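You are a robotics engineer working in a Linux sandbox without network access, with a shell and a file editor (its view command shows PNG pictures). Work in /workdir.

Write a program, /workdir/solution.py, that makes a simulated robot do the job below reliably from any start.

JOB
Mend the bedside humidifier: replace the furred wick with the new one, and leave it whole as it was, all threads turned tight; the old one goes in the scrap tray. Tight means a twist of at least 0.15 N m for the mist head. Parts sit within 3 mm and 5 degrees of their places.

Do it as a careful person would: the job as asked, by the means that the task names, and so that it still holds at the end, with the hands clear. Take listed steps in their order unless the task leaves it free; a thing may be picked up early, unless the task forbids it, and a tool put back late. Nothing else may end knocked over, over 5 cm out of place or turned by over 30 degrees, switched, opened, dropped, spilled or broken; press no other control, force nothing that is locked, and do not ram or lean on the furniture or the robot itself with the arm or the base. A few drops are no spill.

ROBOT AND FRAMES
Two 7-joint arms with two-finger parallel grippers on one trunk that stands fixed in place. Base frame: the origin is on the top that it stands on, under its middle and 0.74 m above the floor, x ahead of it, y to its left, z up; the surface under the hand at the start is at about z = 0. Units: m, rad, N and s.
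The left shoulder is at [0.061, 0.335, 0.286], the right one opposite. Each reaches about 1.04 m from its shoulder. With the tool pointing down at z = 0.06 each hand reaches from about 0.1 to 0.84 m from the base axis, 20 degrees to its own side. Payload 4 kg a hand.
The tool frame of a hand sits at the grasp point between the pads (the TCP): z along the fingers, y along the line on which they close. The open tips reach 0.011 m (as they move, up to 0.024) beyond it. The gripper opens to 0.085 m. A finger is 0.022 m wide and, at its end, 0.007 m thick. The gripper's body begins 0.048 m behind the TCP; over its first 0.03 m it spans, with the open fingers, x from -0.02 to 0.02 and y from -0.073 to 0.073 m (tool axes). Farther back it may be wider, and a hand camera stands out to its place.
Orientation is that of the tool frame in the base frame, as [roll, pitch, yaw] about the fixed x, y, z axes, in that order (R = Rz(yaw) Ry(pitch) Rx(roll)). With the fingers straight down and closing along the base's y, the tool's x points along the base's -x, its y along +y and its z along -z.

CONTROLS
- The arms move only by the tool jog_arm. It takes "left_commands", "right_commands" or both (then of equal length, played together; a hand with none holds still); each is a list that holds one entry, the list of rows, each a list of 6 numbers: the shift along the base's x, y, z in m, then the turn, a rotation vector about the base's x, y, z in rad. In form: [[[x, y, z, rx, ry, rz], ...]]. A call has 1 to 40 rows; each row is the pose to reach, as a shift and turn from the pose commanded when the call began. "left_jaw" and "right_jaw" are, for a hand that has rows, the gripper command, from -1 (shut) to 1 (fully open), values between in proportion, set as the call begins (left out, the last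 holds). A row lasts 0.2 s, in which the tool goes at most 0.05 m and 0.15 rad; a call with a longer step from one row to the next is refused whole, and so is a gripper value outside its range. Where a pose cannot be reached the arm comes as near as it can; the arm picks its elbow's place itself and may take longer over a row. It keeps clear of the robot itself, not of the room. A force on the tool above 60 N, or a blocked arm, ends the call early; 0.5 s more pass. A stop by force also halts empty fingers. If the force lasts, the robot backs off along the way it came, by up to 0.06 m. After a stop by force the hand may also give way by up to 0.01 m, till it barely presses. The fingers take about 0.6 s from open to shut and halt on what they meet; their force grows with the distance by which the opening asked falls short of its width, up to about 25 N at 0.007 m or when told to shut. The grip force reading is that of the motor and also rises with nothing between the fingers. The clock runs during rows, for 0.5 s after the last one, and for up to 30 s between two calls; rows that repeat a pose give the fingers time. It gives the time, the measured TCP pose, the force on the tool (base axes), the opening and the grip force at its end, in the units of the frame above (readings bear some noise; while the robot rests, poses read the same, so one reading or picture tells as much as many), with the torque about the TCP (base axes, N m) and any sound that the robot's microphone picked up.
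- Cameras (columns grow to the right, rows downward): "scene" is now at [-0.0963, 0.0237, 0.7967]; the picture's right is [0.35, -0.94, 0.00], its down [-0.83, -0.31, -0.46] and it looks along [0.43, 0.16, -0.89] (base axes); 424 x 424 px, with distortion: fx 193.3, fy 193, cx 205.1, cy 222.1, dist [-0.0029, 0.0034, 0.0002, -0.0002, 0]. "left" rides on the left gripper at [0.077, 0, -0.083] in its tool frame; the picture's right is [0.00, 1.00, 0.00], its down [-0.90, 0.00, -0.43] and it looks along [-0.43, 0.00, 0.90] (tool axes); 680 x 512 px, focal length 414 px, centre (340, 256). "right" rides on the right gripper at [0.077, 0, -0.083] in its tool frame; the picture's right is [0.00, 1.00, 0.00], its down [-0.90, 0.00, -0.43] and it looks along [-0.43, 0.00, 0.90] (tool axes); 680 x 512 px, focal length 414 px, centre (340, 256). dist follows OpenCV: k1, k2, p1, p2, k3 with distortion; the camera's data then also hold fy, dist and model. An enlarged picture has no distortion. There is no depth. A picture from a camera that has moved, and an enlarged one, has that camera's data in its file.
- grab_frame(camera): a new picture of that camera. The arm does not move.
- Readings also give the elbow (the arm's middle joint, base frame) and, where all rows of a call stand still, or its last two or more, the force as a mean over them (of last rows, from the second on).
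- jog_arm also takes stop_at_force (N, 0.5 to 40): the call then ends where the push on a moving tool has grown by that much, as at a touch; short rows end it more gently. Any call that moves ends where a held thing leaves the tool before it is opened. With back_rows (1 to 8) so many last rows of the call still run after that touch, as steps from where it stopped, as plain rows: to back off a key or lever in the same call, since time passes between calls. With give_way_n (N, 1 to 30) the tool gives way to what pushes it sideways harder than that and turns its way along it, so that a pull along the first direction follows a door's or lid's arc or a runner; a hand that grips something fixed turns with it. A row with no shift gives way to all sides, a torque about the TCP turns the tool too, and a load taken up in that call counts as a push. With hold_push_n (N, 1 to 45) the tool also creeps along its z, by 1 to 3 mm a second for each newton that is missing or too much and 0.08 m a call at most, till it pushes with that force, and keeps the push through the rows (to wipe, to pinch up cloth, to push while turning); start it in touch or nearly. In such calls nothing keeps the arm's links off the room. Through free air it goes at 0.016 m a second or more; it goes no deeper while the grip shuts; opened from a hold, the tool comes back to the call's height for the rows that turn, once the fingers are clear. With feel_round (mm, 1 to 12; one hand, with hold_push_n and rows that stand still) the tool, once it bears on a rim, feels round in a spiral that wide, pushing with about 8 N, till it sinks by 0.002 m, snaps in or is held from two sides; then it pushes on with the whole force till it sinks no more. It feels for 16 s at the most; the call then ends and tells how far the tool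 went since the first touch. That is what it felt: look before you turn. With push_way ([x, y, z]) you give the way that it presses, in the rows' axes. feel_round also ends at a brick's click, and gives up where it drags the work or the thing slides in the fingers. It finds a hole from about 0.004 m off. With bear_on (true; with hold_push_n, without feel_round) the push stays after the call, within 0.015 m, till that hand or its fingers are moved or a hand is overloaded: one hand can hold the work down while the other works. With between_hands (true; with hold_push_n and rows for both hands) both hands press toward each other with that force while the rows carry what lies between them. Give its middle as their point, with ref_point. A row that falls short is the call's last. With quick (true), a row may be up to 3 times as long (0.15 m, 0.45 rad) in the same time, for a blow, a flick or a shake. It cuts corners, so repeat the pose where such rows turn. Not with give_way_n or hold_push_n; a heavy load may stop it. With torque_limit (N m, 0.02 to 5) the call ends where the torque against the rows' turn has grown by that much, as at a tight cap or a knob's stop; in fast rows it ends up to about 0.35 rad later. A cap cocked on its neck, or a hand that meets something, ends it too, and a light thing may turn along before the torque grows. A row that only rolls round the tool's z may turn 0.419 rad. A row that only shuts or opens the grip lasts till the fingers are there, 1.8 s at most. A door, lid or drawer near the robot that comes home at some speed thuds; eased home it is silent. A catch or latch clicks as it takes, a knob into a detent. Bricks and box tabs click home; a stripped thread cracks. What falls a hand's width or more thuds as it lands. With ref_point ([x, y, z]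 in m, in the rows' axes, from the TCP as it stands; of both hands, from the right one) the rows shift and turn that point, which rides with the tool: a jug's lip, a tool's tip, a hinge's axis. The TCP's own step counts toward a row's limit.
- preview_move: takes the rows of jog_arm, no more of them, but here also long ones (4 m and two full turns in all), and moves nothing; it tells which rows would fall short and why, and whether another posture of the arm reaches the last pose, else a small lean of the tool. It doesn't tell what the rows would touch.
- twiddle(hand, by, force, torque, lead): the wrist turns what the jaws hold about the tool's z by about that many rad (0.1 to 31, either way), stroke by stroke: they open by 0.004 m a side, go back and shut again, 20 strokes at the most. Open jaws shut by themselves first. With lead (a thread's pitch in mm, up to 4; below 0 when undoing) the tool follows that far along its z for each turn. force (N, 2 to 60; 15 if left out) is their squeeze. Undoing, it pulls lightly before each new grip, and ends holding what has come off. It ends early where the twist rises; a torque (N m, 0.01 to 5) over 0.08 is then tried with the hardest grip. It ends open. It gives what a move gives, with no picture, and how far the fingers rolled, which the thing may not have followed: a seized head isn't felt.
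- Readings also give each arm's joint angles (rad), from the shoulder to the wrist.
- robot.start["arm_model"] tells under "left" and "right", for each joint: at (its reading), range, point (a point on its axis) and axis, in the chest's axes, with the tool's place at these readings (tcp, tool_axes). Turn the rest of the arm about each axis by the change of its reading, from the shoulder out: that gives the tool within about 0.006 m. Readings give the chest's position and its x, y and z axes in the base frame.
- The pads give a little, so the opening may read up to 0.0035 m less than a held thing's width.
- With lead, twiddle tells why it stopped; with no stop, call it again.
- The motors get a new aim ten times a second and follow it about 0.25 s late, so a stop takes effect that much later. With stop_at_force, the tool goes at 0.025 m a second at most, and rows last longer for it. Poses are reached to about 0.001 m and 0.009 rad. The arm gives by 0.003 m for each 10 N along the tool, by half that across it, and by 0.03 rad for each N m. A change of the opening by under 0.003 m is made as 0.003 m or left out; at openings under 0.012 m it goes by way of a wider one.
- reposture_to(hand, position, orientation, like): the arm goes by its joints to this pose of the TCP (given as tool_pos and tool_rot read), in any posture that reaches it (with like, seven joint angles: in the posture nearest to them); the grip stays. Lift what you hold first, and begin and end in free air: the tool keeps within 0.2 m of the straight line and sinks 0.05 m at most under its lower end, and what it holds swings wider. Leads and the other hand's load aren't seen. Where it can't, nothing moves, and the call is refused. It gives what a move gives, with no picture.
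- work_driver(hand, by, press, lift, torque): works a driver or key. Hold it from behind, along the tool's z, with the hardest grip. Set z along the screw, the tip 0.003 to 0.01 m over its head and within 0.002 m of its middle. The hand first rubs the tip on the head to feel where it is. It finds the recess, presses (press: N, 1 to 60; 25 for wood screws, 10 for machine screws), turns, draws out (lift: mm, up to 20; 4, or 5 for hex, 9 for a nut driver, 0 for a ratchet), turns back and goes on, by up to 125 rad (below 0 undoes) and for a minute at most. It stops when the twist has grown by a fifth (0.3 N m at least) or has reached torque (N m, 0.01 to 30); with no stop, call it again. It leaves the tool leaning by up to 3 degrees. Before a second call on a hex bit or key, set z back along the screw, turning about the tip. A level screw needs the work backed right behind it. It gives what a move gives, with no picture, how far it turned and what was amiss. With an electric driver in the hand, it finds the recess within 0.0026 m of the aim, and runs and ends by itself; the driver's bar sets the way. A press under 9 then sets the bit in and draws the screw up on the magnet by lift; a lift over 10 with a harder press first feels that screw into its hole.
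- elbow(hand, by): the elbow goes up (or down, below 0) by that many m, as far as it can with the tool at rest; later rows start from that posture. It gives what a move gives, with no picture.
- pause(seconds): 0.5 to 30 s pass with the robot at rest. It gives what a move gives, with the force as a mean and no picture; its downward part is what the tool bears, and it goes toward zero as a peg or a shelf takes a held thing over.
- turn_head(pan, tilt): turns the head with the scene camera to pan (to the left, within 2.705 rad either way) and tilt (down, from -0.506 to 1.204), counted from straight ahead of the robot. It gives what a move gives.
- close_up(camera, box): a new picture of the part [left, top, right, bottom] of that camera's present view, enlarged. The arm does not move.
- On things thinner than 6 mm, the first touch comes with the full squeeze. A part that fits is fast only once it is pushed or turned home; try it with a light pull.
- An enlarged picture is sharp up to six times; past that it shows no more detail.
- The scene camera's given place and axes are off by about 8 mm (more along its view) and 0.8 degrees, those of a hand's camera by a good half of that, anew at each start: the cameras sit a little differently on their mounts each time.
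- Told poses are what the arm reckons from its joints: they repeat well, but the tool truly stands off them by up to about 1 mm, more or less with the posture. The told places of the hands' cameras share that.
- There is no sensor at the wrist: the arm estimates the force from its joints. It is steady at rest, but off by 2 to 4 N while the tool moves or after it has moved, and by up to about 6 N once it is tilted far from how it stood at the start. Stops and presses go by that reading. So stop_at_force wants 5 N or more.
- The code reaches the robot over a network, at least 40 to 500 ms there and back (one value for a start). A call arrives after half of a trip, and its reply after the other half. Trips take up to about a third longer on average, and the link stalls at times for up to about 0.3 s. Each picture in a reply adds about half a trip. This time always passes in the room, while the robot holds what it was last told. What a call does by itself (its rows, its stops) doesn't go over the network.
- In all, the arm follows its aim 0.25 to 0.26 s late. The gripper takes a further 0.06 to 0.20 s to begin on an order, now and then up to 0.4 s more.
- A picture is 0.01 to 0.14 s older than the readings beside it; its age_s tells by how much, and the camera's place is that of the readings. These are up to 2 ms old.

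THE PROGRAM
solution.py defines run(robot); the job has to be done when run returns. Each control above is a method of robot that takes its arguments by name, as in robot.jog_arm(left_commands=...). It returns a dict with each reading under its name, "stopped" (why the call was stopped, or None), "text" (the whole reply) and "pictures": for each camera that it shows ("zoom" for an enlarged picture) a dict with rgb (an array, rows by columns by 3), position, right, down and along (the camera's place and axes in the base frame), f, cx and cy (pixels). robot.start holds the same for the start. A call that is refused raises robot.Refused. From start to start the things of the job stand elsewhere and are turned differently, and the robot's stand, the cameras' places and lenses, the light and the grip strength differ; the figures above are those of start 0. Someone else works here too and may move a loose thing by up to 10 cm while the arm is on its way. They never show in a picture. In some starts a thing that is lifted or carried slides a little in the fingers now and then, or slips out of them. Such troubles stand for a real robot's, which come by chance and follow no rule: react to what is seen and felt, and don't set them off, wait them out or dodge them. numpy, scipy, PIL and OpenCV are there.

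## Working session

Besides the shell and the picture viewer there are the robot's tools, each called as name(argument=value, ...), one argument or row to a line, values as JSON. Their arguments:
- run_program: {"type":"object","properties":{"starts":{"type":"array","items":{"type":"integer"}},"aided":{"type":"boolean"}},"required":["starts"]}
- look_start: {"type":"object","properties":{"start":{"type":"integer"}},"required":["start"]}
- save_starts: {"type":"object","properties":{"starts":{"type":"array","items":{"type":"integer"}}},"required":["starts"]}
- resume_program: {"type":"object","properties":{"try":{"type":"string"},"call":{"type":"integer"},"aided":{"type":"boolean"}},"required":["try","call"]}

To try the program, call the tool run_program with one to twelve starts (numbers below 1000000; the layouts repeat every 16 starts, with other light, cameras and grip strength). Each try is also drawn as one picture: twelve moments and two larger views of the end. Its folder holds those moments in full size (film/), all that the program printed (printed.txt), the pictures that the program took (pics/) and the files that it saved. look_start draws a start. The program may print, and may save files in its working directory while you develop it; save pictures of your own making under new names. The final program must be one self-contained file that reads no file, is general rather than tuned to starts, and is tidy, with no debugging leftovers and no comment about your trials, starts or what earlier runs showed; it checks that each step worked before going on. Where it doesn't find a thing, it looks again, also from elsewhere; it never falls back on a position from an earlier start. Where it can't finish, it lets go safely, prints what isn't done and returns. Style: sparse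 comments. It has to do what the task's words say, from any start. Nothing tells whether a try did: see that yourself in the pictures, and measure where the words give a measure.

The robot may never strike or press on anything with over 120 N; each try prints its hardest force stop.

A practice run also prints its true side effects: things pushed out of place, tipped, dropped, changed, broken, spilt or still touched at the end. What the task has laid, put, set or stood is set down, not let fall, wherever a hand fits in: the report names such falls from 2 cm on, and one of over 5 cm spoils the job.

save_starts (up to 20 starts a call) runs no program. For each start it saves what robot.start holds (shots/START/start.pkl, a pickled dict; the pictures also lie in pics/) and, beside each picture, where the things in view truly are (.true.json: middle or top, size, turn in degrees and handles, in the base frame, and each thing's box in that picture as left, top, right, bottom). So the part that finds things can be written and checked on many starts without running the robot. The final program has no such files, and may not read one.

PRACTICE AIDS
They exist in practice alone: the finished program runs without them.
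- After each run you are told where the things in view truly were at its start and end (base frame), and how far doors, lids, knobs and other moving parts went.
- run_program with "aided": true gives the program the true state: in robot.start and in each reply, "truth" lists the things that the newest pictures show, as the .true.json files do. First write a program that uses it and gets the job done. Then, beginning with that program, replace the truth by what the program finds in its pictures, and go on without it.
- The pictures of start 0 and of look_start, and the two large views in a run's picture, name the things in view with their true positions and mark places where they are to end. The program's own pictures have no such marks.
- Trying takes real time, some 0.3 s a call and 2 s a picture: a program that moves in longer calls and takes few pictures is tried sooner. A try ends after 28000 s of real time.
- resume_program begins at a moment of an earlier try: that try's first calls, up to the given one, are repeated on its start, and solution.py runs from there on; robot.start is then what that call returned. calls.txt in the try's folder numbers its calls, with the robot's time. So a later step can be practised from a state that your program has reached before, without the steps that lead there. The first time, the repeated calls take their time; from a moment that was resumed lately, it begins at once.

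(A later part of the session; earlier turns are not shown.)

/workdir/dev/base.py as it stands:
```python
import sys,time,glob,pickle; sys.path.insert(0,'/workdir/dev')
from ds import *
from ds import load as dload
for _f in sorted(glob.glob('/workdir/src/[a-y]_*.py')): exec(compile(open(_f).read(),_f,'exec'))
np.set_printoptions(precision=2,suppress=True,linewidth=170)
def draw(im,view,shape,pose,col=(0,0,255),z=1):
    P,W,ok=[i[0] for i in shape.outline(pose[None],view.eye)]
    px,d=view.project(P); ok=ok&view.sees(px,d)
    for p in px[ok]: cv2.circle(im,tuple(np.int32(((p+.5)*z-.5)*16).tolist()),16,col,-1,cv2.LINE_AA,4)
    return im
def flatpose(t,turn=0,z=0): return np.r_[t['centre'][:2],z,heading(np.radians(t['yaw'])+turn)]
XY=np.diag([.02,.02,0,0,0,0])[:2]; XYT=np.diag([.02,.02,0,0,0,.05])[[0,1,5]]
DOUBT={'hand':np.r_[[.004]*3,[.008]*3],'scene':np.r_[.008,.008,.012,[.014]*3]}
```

```bash
cd /workdir; cat src/e_search.py src/f_scene.py src/h_eyes.py
```

```text
# Freedoms: rows of shift and turn, each as large as the doubt about it.
SLIDE = np.diag([0.02, 0.02, 0, 0, 0, 0])[:2]
SWIVEL = np.diag([0.02, 0.02, 0, 0, 0, 0.2])[[0, 1, 5]]
FREE = np.diag([0.02, 0.02, 0.005, 0.2, 0.2, 0.2])
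FINE = (0.003, 0.002, 0.0012)
DOUBTS = {"hand": np.repeat([0.004, 0.008], 3), "scene": np.array([0.008, 0.008, 0.012, 0.014, 0.014, 0.014])}


def rate(shape, poses, views, spread):
    merit = support(shape, poses, views, spread)[0]
    if shape.colour:
        points = shape.inside(poses)
        alike, seen = 0.25, 0.5
        for view in views:
            pixels, depth = view.project(points)
            shows = view.sees(pixels, depth - 0.01)
            alike = alike + (view.sample(view.likeness(shape.colour), pixels) * shows).sum(1)
            seen = seen + shows.sum(1)
        merit = merit - 0.6 * (1 - alike / seen)
    return merit


def search(shape, guesses, views, freedoms, spread, starts=10, doubt=lambda poses: 0):
    """Climb from the best few guesses to the pose that the pictures bear out most; gives it with its merit."""
    merit = rate(shape, guesses, views, spread) - doubt(guesses)
    poses = []
    while len(poses) < starts and np.isfinite(merit.max()):
        poses.append(guesses[merit.argmax()])
        gap = np.linalg.norm((guesses - poses[-1]) * np.repeat([1, shape.size], 3), axis=1)
        merit[gap < 3 * spread] = -np.inf
    poses = np.array(poses)
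    dice = np.random.default_rng(0)
    while spread > 0.0009:
        limit = np.repeat([spread, spread / shape.size], 3)
        steps = freedoms / np.maximum(np.linalg.norm(freedoms / limit, axis=1, keepdims=True), 1)
        throws = dice.normal(size=(len(poses), 12 * len(steps), len(steps))) * 0.7
        throws[:, 0] = 0
        tries = moved(np.repeat(poses, throws.shape[1], 0), throws.reshape(-1, len(steps)) @ steps)
        merit = (rate(shape, tries, views, spread) - doubt(tries)).reshape(throws.shape[:2])
        poses = tries.reshape(*merit.shape, 6)[np.arange(len(poses)), merit.argmax(1)]
        poses = poses[np.argsort(-merit.max(1))[:max(2 * len(poses) // 3, min(len(poses), 3))]]
        spread *= 0.6
    poses = np.array([poses[0]] + [adjust([(shape, pose, freedoms)], views, FINE)[0] for pose in poses[:3]])
    merit = rate(shape, poses, views, 0.0005) - doubt(poses)
    merit[0] -= 0.05
    return poses[merit.argmax()], float(merit.max())


def around(pose, radius, step, turns=(0.0,)):
    offsets = np.arange(-int(radius / step), int(radius / step) + 1) * step
    x, y, turn = grid(offsets, offsets, turns).T
    change = np.c_[x, y, 0 * x, 0 * x, 0 * x, turn][np.hypot(x, y) <= radius * 1.05]
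    return moved(np.tile(pose, (len(change), 1)), change)


def all_axes(name):
    """The ways in which a fallen part may point."""
    tilts = {"hood": (0, 0.45, 0.9, 1.5, 2.2), "mist head": (0, 0.6, np.pi / 2, 2.5, np.pi)}.get(name, (0, 0.6, 1.2, np.pi / 2))
    return np.array([np.sin(tilt) * heading(a) + np.cos(tilt) * UP for tilt in tilts
                     for a in np.linspace(0, 2 * np.pi, 1 + int(22 * np.sin(tilt)), endpoint=False)])


def hints(view, colour, wanted, count=8):
    """Pixels where something of this colour shows, among those that the test on table points wants."""
    rows, columns = view.front.shape
    pixels = grid(np.arange(0, rows, 2), np.arange(0, columns, 2))[:, ::-1]
    points = view.on_level(pixels, 0.03)
    keep = (wanted(points) & view.sees(pixels, 8.0)).reshape(-1, (columns + 1) // 2)
    if not keep.any():
        return []
    scale = view.f / np.median(view.project(points[keep.ravel()])[1]) / 2
    hint = view.likeness(colour)[::2, ::2]
    if colour in ("white", "brown"):
        blue = (view.tone[..., 2] - view.tone[..., 1])[::2, ::2]
        narrow, wide = (cv2.getStructuringElement(cv2.MORPH_ELLIPSE, (2 * int(r * scale) + 1,) * 2) for r in (0.006, 0.024))
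        blue = cv2.morphologyEx(blue if colour == "white" else -blue, cv2.MORPH_OPEN, narrow)
        hint = hint * np.minimum(cv2.morphologyEx(blue, cv2.MORPH_TOPHAT, wide), 0.6)
    hint = cv2.GaussianBlur((hint * keep).astype(np.float32), (0, 0), (0.025 if colour == "green" else 0.006) * scale)
    found = []
    while len(found) < count and hint.max() > 0.05:
        row, column = np.unravel_index(hint.argmax(), hint.shape)
        found.append((2 * column, 2 * row))
        cv2.circle(hint, (int(column), int(row)), int((0.06 if colour == "green" else 0.035) * scale) + 1, 0, -1)
    return found


class Scene:
    """Where things are believed to be."""

    def __init__(self):
        self.poses = {"mast": np.array([0.0, 0, 0, 1, 0, 0])}
        self.fitted = {name: SEATS[name] for name in ("old wick", "mist head", "hood")}

    def shape(self, name):
        if name == "body":
            return BODIES[max(self.fitted, key=SEATS.get, default=None)]
        return SHAPES.get(name) or FURNITURE[name]

    def seat(self, name):
        return np.r_[self.poses["body"][:3] + self.fitted.get(name, SEATS[name]) * UP, UP]

    def where(self, name):
        return self.seat(name) if name in self.fitted else self.poses.get(name)

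    def forget(self, name):
        self.fitted.pop(name, None)
        self.poses.pop(name, None)

    def without(self, name):
        scene = Scene()
        scene.poses, scene.fitted = dict(self.poses), dict(self.fitted)
        scene.forget(name)
        return scene

    def local(self, name, points):
        return (points - self.poses[name][:3]) @ Flat.axes(self.poses[name][None])[0].T

    def inset(self, name, points):
        """How far the points lie inside the outline of the board or the tray."""
        return (FURNITURE[name].boxes[0, 3:5] - np.abs(self.local(name, points)[..., :2])).min(-1)

    def floor(self, points):
        level = BOARD_TOP * (self.inset("board", points) > 0)
        return level + (TRAY_FLOOR * (self.inset("tray", points) > 0) if "tray" in self.poses else 0)

    def hulls(self, skip):
        return [hull for name, pose in self.poses.items() if name not in (*skip, "board", "tray")
                for hull in self.shape(name).hulls(pose)]

    def gaps(self, points, skip=(), most=0.05):
        """The distance from each point to the nearest thing, up to a limit."""
        gap = np.full(points.shape[:-1], most) if "table" in skip else np.minimum(points[..., 2], most)
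        for name, pose in self.poses.items():
            if name not in skip:
                shape = self.shape(name)
                near = (np.abs(points - pose[:3]) < shape.span + most).all(-1) & (points[..., 2] < pose[2] + shape.top + most)
                gap[near] = np.minimum(gap[near], shape.distance(pose, points[near]))
        return gap

    def clearance(self, stances, cloud, skip=(), lifts=(0.0,)):
        """The least gap round a cloud of points that rides with the tool, at each stance and so far above it."""
        points = stances[:, None, :3] + cloud @ tool_axes(stances)
        return np.min([self.gaps(points + lift * UP, skip).min(1) for lift in lifts], axis=0)

    def doubt(self, name, poses):
        """A penalty for poses that float, reach into other things, or lean."""
        shape = SHAPES[name]
        gap = self.gaps(np.concatenate([shape.corners(poses), shape.inside(poses)], 1), (name,), 0.02).min(1)
        lean = np.abs(np.arccos(np.clip(poses[:, 5:], -1, 1)) - RESTS[name]).min(1)
        return np.minimum(25 * np.maximum(np.abs(gap - 0.002) - 0.007, 0), 0.5) + np.clip(0.5 * (lean - 0.08), 0, 0.22)

    def stands(self, name):
        """Whether the part stands upright on the board or the table, free of the body."""
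        pose, shape = self.poses.get(name), SHAPES[name]
        return (pose is not None and tilt_of(pose[3:]) < 0.12 and pose[2] + shape.z[0] < BOARD_TOP + 0.008
                and np.linalg.norm((pose - self.poses["body"])[:2]) > 0.054 + shape.r.max())

    def scrapped(self):
        pose = self.poses.get("old wick")
        if pose is None:
            return False
        ends = pose[:3] + np.outer((-0.04, 0.04), pose[3:])
        return self.inset("tray", ends).min() > 0.002 and pose[2] < self.poses["tray"][2] + 0.025

    def spots(self, name, count=10):
        """Good places on the board to set a part down: x, y, height and cost."""
        radius, board, body = SHAPES[name].r.max(), self.poses["board"], self.poses["body"]
        local = grid(np.arange(-0.27, 0.271, 0.01), np.arange(-0.14, 0.141, 0.01), [BOARD_TOP])
        points = board[:3] + local @ Flat.axes(board[None])[0]
        gap = self.gaps(points + 0.018 * UP, ("table", "board", name), 0.14) - radius
        good = (self.inset("board", points) > radius + 0.005) & (self.inset("tray", points) < 0) & (gap > 0.01)
        cost = 3 * np.linalg.norm(points - body[:3], axis=1)
        cost += 25 * np.maximum(0.045 - gap, 0) + 10 * np.maximum(radius + 0.03 - self.inset("board", points), 0)
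        cost += 8 * np.maximum(0.2 - np.linalg.norm(points, axis=1), 0)
        # Keep off the ways of later carries, and away from the loose wick.
        for other in ("new wick", "tray"):
            if other != name and other in self.poses:
                way = body[:2] + np.outer(np.linspace(0, 1, 12), self.poses[other][:2] - body[:2])
                cost += 15 * np.maximum(radius + 0.05 - np.linalg.norm(points[:, None, :2] - way, axis=-1).min(1), 0)
        cost[~good] = np.inf
        found = []
        while len(found) < count and np.isfinite(cost.min()):
            found.append(np.r_[points[cost.argmin()], cost.min()])
            cost[np.linalg.norm(points - found[-1][:3], axis=1) < 0.03] = np.inf
        if not found:
            raise Trouble("no free place on the board")
        return np.array(found)


class Eyes:
    """Takes pictures and keeps the scene up to date from them."""

    def __init__(self, robot, scene, arms):
        self.robot, self.scene, self.arms = robot, scene, arms
        self.mounts = {camera: np.zeros(6) for camera in ("scene", "left", "right")}
        self.grounds = {}
        self.whole = None

    def look(self, camera, middle=None, width=0.3):
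        if camera == "scene":
            size = np.array(self.robot.start["pictures"]["scene"]["rgb"].shape[1::-1])
            box = np.r_[0, 0, size]
            if middle is not None:
                pixel, depth = self.whole.project(middle[:3])
                half = np.clip(0.5 * width * self.whole.f / depth, size.min() / 12, size.min() / 2)
                pixel = np.clip(pixel, half, size - half)
                box = np.r_[pixel - half, pixel + half]
            picture = self.robot.close_up(camera=camera, box=[int(edge) for edge in box])["pictures"]["zoom"]
        else:
            picture = self.robot.grab_frame(camera=camera)["pictures"][camera]
        view = View(camera, picture, self.mounts[camera])
        view.robot = self.arms.hulls()
        self.balance(view)
        return view

    def both(self, middle):
        return [self.look(self.arms.side), self.look("scene", middle)]

    def overhead(self):
        return self.look("scene", self.scene.poses["board"], 0.9)

    def balance(self, view):
        """Take the board's wood and the table round it as the measures for colours."""
        if "board" not in self.scene.poses:
            return
        board = self.scene.poses["board"]
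        local = grid(np.linspace(-0.36, 0.36, 49), np.linspace(-0.23, 0.23, 31), [BOARD_TOP])
        points = board[:3] + local @ Flat.axes(board[None])[0]
        self.uncover(None, [view])
        pixels, depth = view.project(points)
        inset, bare = self.scene.inset("board", points), view.sees(pixels, depth) & (self.scene.floor(points) < BOARD_TOP + 0.001)
        grounds = self.grounds.setdefault(view.camera, view.grounds)
        for i, where in enumerate((bare & (inset > 0.02), bare & (inset < -0.02))):
            if where.sum() > 40:
                grounds[i] = np.median(view.sample(view.tone, pixels[where]), axis=0)
        view.grounds = grounds.copy()

    def uncover(self, name, views):
        """Let everything but this thing hide what is behind it."""
        hulls = self.scene.hulls((name,))
        if self.arms.load not in (None, name):
            hulls += SHAPES[self.arms.load].hulls(self.arms.carried())
        for view in views:
            view.cover(hulls)

    def place(self, name, guesses, views, spread, least):
        """Find a thing that stays level."""
        shape = self.scene.shape(name)
        self.uncover(name, views)
        pose, merit = search(shape, guesses, views, SWIVEL if isinstance(shape, Flat) else SLIDE, spread)
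        if merit > least:
            self.scene.poses[name] = pose
        return merit > least

    def on_board(self, step, turns, margin):
        board = self.scene.poses["board"]
        x, y, turn = grid(*(np.arange(-half - margin, half + margin, step) for half in BOARD.boxes[0, 3:5]), turns).T
        points = board[:3] + np.c_[x, y, 0 * x + BOARD_TOP] @ Flat.axes(board[None])[0]
        return np.c_[points, np.cos(turn), np.sin(turn), 0 * turn]

    def track(self, name, views, wide=False):
        """Find the body or the tray again: where it was, or else farther off."""
        pose, level = self.scene.poses.get(name), name == "tray"
        if pose is not None and self.place(name, around(pose, 0.008, 0.004), views, 0.003, 0.4):
            return True
        if pose is not None and not wide:
            guesses = around(pose, 0.13, 0.009, np.arange(-0.8, 0.81, 0.16) if level else (0.0,))
        else:
            guesses = self.on_board(0.01, np.arange(0, np.pi, 0.17) if level else (0.0,), 0.05)
            guesses[:, 3:] = guesses[:, 3:] if level else UP
        return self.place(name, guesses, views, 0.006, 0.5)

    def first_look(self):
        """Find the board and what stands on and behind it, with the scene camera alone."""
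        scene = self.scene
        x, y, turn = grid(np.arange(0.1, 0.9, 0.025), np.arange(-0.6, 0.61, 0.025), np.arange(36) * np.pi / 36).T
        for pan, tilt in ((0.0, 1.1), (0.5, 1.0), (-0.5, 1.0), (0.0, 0.8)):
            self.arms.call("turn_head", pan=pan, tilt=tilt)
            self.whole = self.look("scene")
            if self.place("board", np.c_[x, y, 0 * x, np.cos(turn), np.sin(turn), 0 * x], [self.whole], 0.014, 0.45):
                break
        else:
            raise Trouble("the parts board is not to be seen")
        view = self.overhead()
        scene.poses["board"], = adjust([(BOARD, scene.poses["board"], SWIVEL)], [view, self.whole],
                                       (0.012, 0.006, 0.003), self.mounts, {"scene": DOUBTS["scene"]})
        guesses = around(scene.poses["board"], 0.6, 0.02, np.arange(-0.8, 0.81, 0.1))
        outward = guesses[:, :3] - scene.poses["board"][:3]
        guesses[:, 3:] *= np.where(np.cross(guesses[:, 3:], outward)[:, 2:] < 0, -1, 1)
        self.place("leaflet", guesses[scene.inset("board", guesses[:, :3]) < -0.08], [self.whole], 0.012, 0.25)
        if not self.track("body", [view]):
            raise Trouble("the humidifier is not to be seen")
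        self.track("tray", [view])
        self.sight("new wick", [view], wide=True)
        return view

    def find_sockets(self, views):
        guesses = self.on_board(0.006, (0.0,), -0.015)
        guesses[:, 3:] = UP
        for name in ("socket 1", "socket 2"):
            free = self.scene.gaps(guesses[:, :3] + 0.018 * UP, ("table", "board", name)) > 0.012
            self.place(name, guesses[free], views, 0.003, 0.35)

    def calibrate(self, views, overhead=None):
        """Fit the hand camera's mount to views from round the body, and the scene camera's with it."""
        scene, side = self.scene, self.arms.side
        before, seen = scene.poses["body"], []
        for view in views:
            self.uncover("body", [view])
            seen.append(search(scene.shape("body"), around(before, 0.04, 0.005), [view], SLIDE, 0.004)[0])
        shift = np.r_[np.median(seen, axis=0)[:3] - before[:3], 0, 0, 0] * (overhead is not None)
        things = [(scene.shape("body"), before + shift, SLIDE), (BOARD, scene.poses["board"] + shift, SWIVEL)]
        mounts, loose = dict(self.mounts), {side: DOUBTS["hand"]}
        body, board = adjust(things, views, (0.014, 0.01, 0.006, 0.003, 0.002, 0.0012), mounts, loose)
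        if overhead is not None:
            mounts["scene"] = mounts["scene"] + np.r_[overhead.told[0] @ (body - before)[:3], 0, 0, 0]
            things = [(things[0][0], body, 0.01 * SLIDE), (BOARD, board, 0.01 * SWIVEL)]
            self.uncover("body", [overhead])
            adjust(things, [overhead], (0.01, 0.006, 0.004, 0.003), mounts, {"scene": DOUBTS["scene"]})
        if min(support(things[0][0], body[None], [view], 0.001)[0][0] for view in views) < 0.5:
            return False
        self.mounts = mounts
        if overhead is not None:
            self.whole.mount(mounts["scene"])
            for name in scene.poses.keys() - {"mast"}:
                scene.poses[name] = scene.poses[name] + np.r_[(body - before)[:3], 0, 0, 0]
            scene.poses["board"] = board
        scene.poses["body"] = body
        return True

    def seeds(self, name, view, near=None):
        """Guesses for a part that may lie anywhere and anyhow."""
        scene, shape, axes = self.scene, SHAPES[name], all_axes(name)

        def wanted(points):
            if near is not None:
                return np.linalg.norm((points - near[:3])[:, :2], axis=1) < 0.12
            return scene.inset("board", points) > -0.35

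        view.cover([hull for other in ("leaflet", "mast") if other in scene.poses
                    for hull in FURNITURE[other].hulls(scene.poses[other])])
        groups = []
        for pixel in hints(view, shape.colour, wanted):
            floors, guesses = [float(scene.floor(view.on_level(pixel, 0.02))[0])], []
            if np.linalg.norm((view.on_level(pixel, 0.11)[0] - scene.poses["body"][:3])[:2]) < 0.08:
                floors += [0.05, 0.082]
            for floor, along in grid(floors, shape.z[-1] * np.array([0] if name == "mist head" else [-0.6, 0, 0.6, 1])):
                heights = floor + shape.depth(axes) + along * axes[:, 2]
                guesses.append(np.c_[view.on_level(np.tile(pixel, (len(axes), 1)), heights) - along * axes, axes])
            groups.append(np.concatenate(guesses))
        return groups

    def standing(self, name, near=None):
        """Guesses for a part that stands upright."""
        guesses = self.on_board(0.007, (0.0,), 0.1) if near is None else around(near, 0.12, 0.005)
        guesses[:, 2] = self.scene.floor(guesses[:, :3]) + SHAPES[name].z[-1]
        guesses[:, 3:] = UP
        return guesses

    def sight(self, name, views, wide=False, near=None):
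        """Find a part, near its last place or anywhere in the views, and tell whether it sits on the body."""
        scene, shape = self.scene, SHAPES[name]
        last, fitted = scene.where(name), dict(scene.fitted)
        on_body = wide or last is not None and np.linalg.norm((last - scene.poses["body"])[:2]) < 0.01
        if name in STUBS and on_body and fitted.keys() <= {name}:
            if self.track("body", views):
                pose, merit = search(STUBS[name], scene.seat(name)[None], views, np.diag([0.001, 0.001, 0.004, 0, 0, 0])[:3], 0.002)
                if merit > 0.3:
                    scene.forget(name)
                    scene.fitted[name] = SEATS[name]
                    return True
            if not wide:
                return False
        scene.fitted.pop(name, None)
        groups = [] if last is None else [around(last, 0.012, 0.004)]
        if wide:
            groups += [self.standing(name, near)] + [group for view in views for group in self.seeds(name, view, near)]
        self.uncover(name, views)
        pose, merit = max((search(shape, guesses, views, FREE, 0.004 if wide else 0.003, 3, lambda poses: scene.doubt(name, poses))
                           for guesses in groups), key=lambda found: found[1])
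        if merit < (0.45 if wide else 0.3):
            scene.fitted = fitted
            return False
        if name in STUBS and pose[5] < 0:
            pose[3:] *= -1
        scene.poses[name] = self.settled(name, pose, merit, views)
        self.check_seat(name, views)
        return True

    def settled(self, name, pose, merit, views):
        """Prefer the plain reading, that the part rests on the floor, if it fits as well."""
        shape, tilt = SHAPES[name], tilt_of(pose[3:])
        rest = RESTS[name][np.abs(RESTS[name] - tilt).argmin()]
        axis = np.sin(rest) * unit(pose[3:] * [1, 1, 0]) + np.cos(rest) * UP
        height = self.scene.floor(pose[None, :3])[0] + shape.depth(axis) + 0.001 * (name in STUBS and rest == 0)
        if abs(tilt - rest) < 0.2 and abs(pose[2] - height) < 0.008:
            plain, = adjust([(shape, np.r_[pose[:2], height, axis], SWIVEL)], views, (0.005, *FINE))
            if rate(shape, plain[None], views, 0.0005)[0] > merit - 0.12:
                return plain
        return pose

    def check_seat(self, name, views):
        scene, pose = self.scene, self.scene.poses[name]
        height = pose[2] - BOARD_TOP
        most = 0.003 if name == "hood" else 0.009
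        if name in STUBS or not -0.003 < height - SEATS[name] < most or tilt_of(pose[3:]) > 0.07:
            return
        if name != "hood" and np.linalg.norm((pose - scene.poses["body"])[:2]) > 0.004:
            self.track("body", views)
            if np.linalg.norm((pose - scene.poses["body"])[:2]) > 0.004:
                return
        scene.forget(name)
        scene.fitted[name] = height
        scene.poses["body"] = np.r_[pose[:2], BOARD_TOP, UP]

    def in_hand(self, views):
        """See how the carried part lies between the fingers now."""
        name, pose, axes = self.arms.load, self.arms.carried(), self.arms.axes()
        x, y, z = np.c_[axes, np.zeros((3, 3))]
        spin = np.c_[np.zeros((3, 3)), axes]
        freedoms = np.array([0.004 * x, 0.0005 * y, 0.004 * z, 0.02 * spin[0], 0.15 * spin[1], 0.02 * spin[2]])
        shifts = grid(np.arange(-3, 4) * 0.003, np.arange(-3, 4) * 0.003, np.arange(-3, 4) * 0.07)
        self.uncover(name, views)
        guesses = moved(np.tile(pose, (len(shifts), 1)), shifts @ np.array([x, z, spin[1]]))
        pose, merit = search(SHAPES[name], guesses, views, freedoms, 0.002, 5)
        if merit > 0.25:
            self.arms.hold(name, pose)

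    def unchanged(self, name, view):
        pose = self.scene.where(name)
        stub = name in STUBS and name in self.scene.fitted
        self.uncover("body" if name in self.scene.fitted else name, [view])
        return pose is not None and rate(STUBS[name] if stub else self.scene.shape(name), pose[None], [view], 0.001)[0] > 0.5


    def review(self, views, skip=None, drop=False):
        """Look for whatever no longer shows where it was; with drop, forget what is not found."""
        scene = self.scene
        for name in ("body", "tray", *SHAPES):
            if name == skip or name not in scene.poses or name == "body" and skip in scene.fitted:
                continue
            self.uncover(name, views)
            merit, share = support(scene.shape(name), scene.poses[name][None], views, 0.0015)
            if share[0] > 0.5 and merit[0] < 0.4:
                found = self.sight(name, views, True, scene.poses[name]) if name in SHAPES else self.track(name, views)
                if drop and not found and name != "body":
                    scene.forget(name)
```

```bash
cd /workdir; cat dev/harness.py dev/ed.py dev/snap.py dev/t14.py; ls dev runs
```

```text
# ---- development harness ----
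import pickle, time, traceback
np.set_printoptions(precision=1, suppress=True, linewidth=200)
_MAXT = 3; _LOG = open('log.txt', 'w'); _T = {}; _SNAP = []; _PICS = []; _ST = {'t': 0, 'cpu': 0}
_N = {'board': 'humidifier parts board', 'body': 'humidifier body', 'tray': 'scrap tray', 'new wick': 'new wick',
      'old wick': 'furred wick', 'hood': 'humidifier hood', 'mist head': 'mist head'}
def _log(*a): print(f"{_ST['t']:6.1f}", *a, file=_LOG, flush=True)
class _Robot:
    def __init__(s, r): s.r = r; s.start = r.start; s.Refused = r.Refused; s.note(r.start); s.n = 0
    def note(s, r):
        for t in r.get('truth') or []:
            if 'centre' not in t: continue
            o = _T.get(t['name'])
            if o is not None and t['name'] != _N.get(_ST.get('busy')):
                d = np.r_[1000 * (np.array(t['centre']) - o['centre']), wrap(np.radians(t['yaw'] - o['yaw'])) * 57.3, t['tilt'] - o['tilt']]
                if (np.abs(d) > [2.5, 2.5, 2.5, 3, 3]).any(): _log('  MOVED', t['name'], d)
            _T[t['name']] = t
    def __getattr__(s, name):
        def call(**k):
            s.n += 1
            try: r = getattr(s.r, name)(**k)
            except s.Refused as e: _log('  REFUSED', name, e); raise
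            _ST['t'] = r.get('time', _ST['t']); s.note(r)
            if name == 'preview_move':
                if 'fall short' in r['text']: _log('  preview', r['text'][:160].replace('\n', ' '))
            elif name not in ('grab_frame', 'close_up'):
                h = k.get('hand') or ('left' if 'left_commands' in k else 'right')
                extra = {a: np.round(b, 2).tolist() for a, b in k.items() if 'commands' not in a and a not in ('hand', 'like', 'position', 'orientation')}
                _log(f'  #{s.n} {name[:4]} {h[0]}', len(k.get(h + '_commands', [[]])[0]), str(extra).replace("'", ''), 1000 * np.array(r[h + '_tool_pos']), 'F', np.array(r[h + '_wrist_force']), 'Tz', r[h + '_wrist_torque'][2],
                     'w', r[h + '_width'], 'g', r[h + '_finger_force'], (r['stopped'] or '')[:70], r.get('fingers rolled', ''), r.get('sound', ''))
            return r
        return call
def _err(name, pose):
    t = _T.get(_N.get(name))
    if pose is None or t is None: return f'{None if pose is None else 1000 * pose[:3]}'
    d = 1000 * (pose[:3] - t['centre'])
    return f"err {d[:2]}" if name in ('body', 'tray') else f"err {d} tilt {np.degrees(tilt_of(pose[3:])):.0f}/{t['tilt']}"
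_vi = View.__init__
def _vinit(s, camera, picture, mount):
    _vi(s, camera, picture, mount); s.id = len(_PICS)
    _PICS.append((camera, dict(picture, rgb=cv2.imencode('.png', np.asarray(picture['rgb']))[1])))
View.__init__ = _vinit
_se = search; _M = []
def search(*a, **k):
    r = _se(*a, **k); _M.append(round(r[1], 2)); return r
def _wrap_eyes(method):
    f = getattr(Eyes, method)
    def g(s, *a, **k):
        name, views = (s.arms.load, a[0]) if method == 'in_hand' else a[:2]
        _SNAP.append(dict(method=method, name=name, args=a[2:], kw=k, poses=dict(s.scene.poses), fitted=dict(s.scene.fitted), load=s.arms.load, held=s.arms.held, side=s.arms.side,
                          now={a: b for a, b in s.arms.now.items() if a.startswith(('left_', 'right_'))}, mounts=dict(s.mounts), truth=dict(_T), t=_ST['t'],
                          views=[(v.id, v.grounds, np.float32(np.concatenate(v.robot)), [len(h) for h in v.robot]) for v in views]))
        n = len(_SNAP) - 1; m = len(_M); t = time.process_time(); r = f(s, *a, **k)
        _log(f' [{n}]', method, name, a[2:3], list(k), r, sorted(_M[m:])[::-1][:3], _err(name, s.arms.carried() if method == 'in_hand' else s.scene.where(name)), 'fitted' if name in s.scene.fitted else '', f'{time.process_time() - t:.1f}s')
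        return r
    setattr(Eyes, method, g)
for _m in ('sight', 'track', 'in_hand'): _wrap_eyes(_m)
def _wrap_job(method):
    f = getattr(Job, method)
    def g(s, *a, **k):
        _log(method.upper(), *[x for x in a if isinstance(x, str)], s.arms.side)
        if method == 'back_off':
            _ST['cpu'] += 1
            if _ST['cpu'] > _MAXT: raise RuntimeError('too many troubles')
        if method in ('carry', 'tighten'): _ST['busy'] = a[0] if a else 'mist head'
        try: return f(s, *a, **k)
        except Trouble as e: _log('TROUBLE', method, e); raise
        finally:
            if method in ('carry', 'tighten'): _ST['busy'] = None
            if method == 'tighten' and _T: _log('TWIST', _T['mist head']['centre'], _T['humidifier body']['yaw'] - _T['mist head']['yaw'], _T['humidifier body']['yaw'])
    setattr(Job, method, g)
for _m in ('prepare', 'calibrate', 'carry', 'put', 'unscrew', 'tighten', 'find', 'survey', 'back_off'): _wrap_job(_m)
_gr = Planner.grasps
def _grasps(s, name, goal):
    t = time.process_time(); r = _gr(s, name, goal)
    _log(' grasps', name, goal, s.arms.side, len(r), f'{r[0][0]:.2f} az/pitch {np.degrees(r[0][1][3:])} held {1000 * r[0][2][:3]}' if r else '', f'{time.process_time() - t:.1f}s'); return r
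Planner.grasps = _grasps
_pl = Planner.placings
def _placings(s, goal):
    t = time.process_time(); r = _pl(s, goal)
    _log(' placings', len(r), f'{r[0][0]:.2f} {1000 * r[0][1][:3]} az/pitch {np.degrees(r[0][1][3:])}' if r else '', f'{time.process_time() - t:.1f}s'); return r
Planner.placings = _placings
_run = run
def run(robot):
    try: _run(_Robot(robot))
    except Exception: _log(traceback.format_exc()); print(traceback.format_exc()[-200:])
    finally: pickle.dump((_SNAP, _PICS, {k: v for k, v in robot.start.items() if k in ('arm_model', 'chest position')}), open('snap.pkl', 'wb'))
def edit(p,*pairs):
    p='/workdir/src/'+p; s=open(p).read()
    for a,b in pairs:
        if isinstance(a,tuple): a=s[s.index(a[0]):s.index(a[1],s.index(a[0]))] if a[1] else s[s.index(a[0]):]
        assert a in s,(p,a)
        s=s.replace(a,b)
    open(p,'w').write(s)
from base import *
import base
N={'board':'humidifier parts board','body':'humidifier body','tray':'scrap tray','new wick':'new wick','old wick':'furred wick','hood':'humidifier hood','mist head':'mist head'}
class Dummy:
    class Refused(Exception): pass
_cache={}
def snaps(run):
    if run not in _cache: _cache.clear(); _cache[run]=pickle.load(open(f'/workdir/runs/{run}/snap.pkl','rb'))
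    return _cache[run]
def restore(run,i):
    SN,P,st=snaps(run); s=SN[i]; r=Dummy(); r.start=st
    sc=Scene(); sc.poses=dict(s['poses']); sc.fitted=dict(s['fitted']); a=Arms(r,sc); a.now=s['now']; a.side=s['side']; a.load=s['load']; a.held=s['held']
    e=Eyes(r,sc,a); e.mounts=dict(s['mounts']); V=[]
    for id,wood,rob,n in s['views']:
        cam,p=P[id]; p=dict(p,rgb=cv2.imdecode(p['rgb'],1)); v=View(cam,p,e.mounts[cam]); v.robot=np.split(np.float64(rob),np.cumsum(n)[:-1]); e.balance(v) if np.ndim(wood)==1 else setattr(v,'grounds',wood); v.rgb=p['rgb']; V.append(v)
    return s,sc,a,e,V
MER=[]
_s=base.search
def _search(*a,**k):
    r=_s(*a,**k); MER.append(round(r[1],2)); return r
base.search=_search
def redo(run,i,show=False):
    s,sc,a,e,V=restore(run,i); MER.clear(); t=time.time(); name=s['name']
    r=e.in_hand(V) if s['method']=='in_hand' else getattr(e,s['method'])(name,V,*s['args'],**s['kw'])
    pose=a.carried() if s['method']=='in_hand' else sc.where(name); T=s['truth'].get(N[name])
    err=None if pose is None or T is None else (1000*(pose[:3]-T['centre']))[:2 if name in('body','tray') else 3]
    line=f"{run}[{i}] {s['method']} {name} {s['args'][:1]} {list(s['kw'])} {r} {sorted(MER)[::-1][:5]} err {None if err is None else np.round(err,1)} tilt {pose is not None and round(np.degrees(tilt_of(pose[3:])))}/{T and T['tilt']} {'fitted' if name in sc.fitted else ''} {time.time()-t:.1f}s"
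    ims=[]
    if show:
        for v in V:
            im=v.rgb.copy(); e.uncover('body' if name in sc.fitted else name,[v])
            if show==2: im[v.front<8]//=2
            if pose is not None: draw(im,v,STUBS[name] if name in STUBS and name in sc.fitted else sc.shape(name),pose)
            ims.append(im)
    return line,r,err,ims
if __name__=='__main__':
    ims=[]
    for arg in sys.argv[1:]:
        run,idx=arg.split(':')
        for i in idx.split(','):
            l,r,err,im=redo(run,int(i),int(os.environ.get('M',1))); print(l); ims+=im
    save('v/a.png',mont(ims,min(len(ims),int(os.environ.get('C',4))),float(os.environ.get('Z',1))))
from snap import *
import collections
R=collections.defaultdict(list)
for run in sys.argv[1:]:
    SN=snaps(run)[0]
    for i,s in enumerate(SN):
        if s['method']=='track': continue
        name=s['name']; s,sc,a,e,V=restore(run,i); T=s['truth'].get(N[name])
        nx=SN[i+1] if i+1<len(SN) else None
        pose=a.carried() if s['method']=='in_hand' else sc.where(name)
        if T is None or pose is None or np.linalg.norm(pose[:3]-T['centre'])>0.004 or abs(np.degrees(tilt_of(pose[3:]))-T['tilt'])>5: continue
        stub=name in STUBS and name in sc.fitted; sh=STUBS[name] if stub else SHAPES[name]; sc.fitted.pop(name,None); e.uncover(name,V)
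        for v in V:
            px,d=v.project(sh.inside(pose[None])[0]); ok=v.sees(px,d-0.01)
            if ok.sum()>5: R[name,stub,v.camera=='scene'].append(np.c_[v.sample(v.tone-v.grounds[0],px[ok]),v.sample(v.likeness(sh.colour),px[ok])])
for k in sorted(R):
    x=np.concatenate(R[k]); print(k,len(R[k]),'red',np.percentile(x[:,0],[5,50,95]),'yel',np.percentile(x[:,1],[5,50,95]),'light',np.percentile(x[:,2],[5,50,95]),'like',np.percentile([r[:,3].mean() for r in R[k]],[0,20,50]))
dev:
base.py
cal.pkl
ds.py
e1.py
e2.py
e3.py
e4.py
e5.py
e6.py
e7.py
e8.py
e9.py
ed.py
harness.py
lib0.py
mont.py
pio.py
pr.sh
snap.py
t1.py
t10.py
t11.py
t12.py
t13.py
t14.py
t2.py
t3.py
t4.py
t5.py
t6.py
t7.py
t8.py
t9.py

runs:
002_start12
004_start12
005_start12
006_start12
007_start12
008_start12
009_start12
010_start2
011_start1
011_start10
011_start13
011_start3
011_start4
011_start5
011_start7
011_start8
012_start0
012_start1
012_start11
012_start14
012_start15
012_start2
012_start21
012_start24
012_start29
012_start6
012_start7
012_start9
013_start0
013_start1
013_start14
013_start2
014_start0
014_start1
014_start14
014_start15
014_start2
014_start7
```

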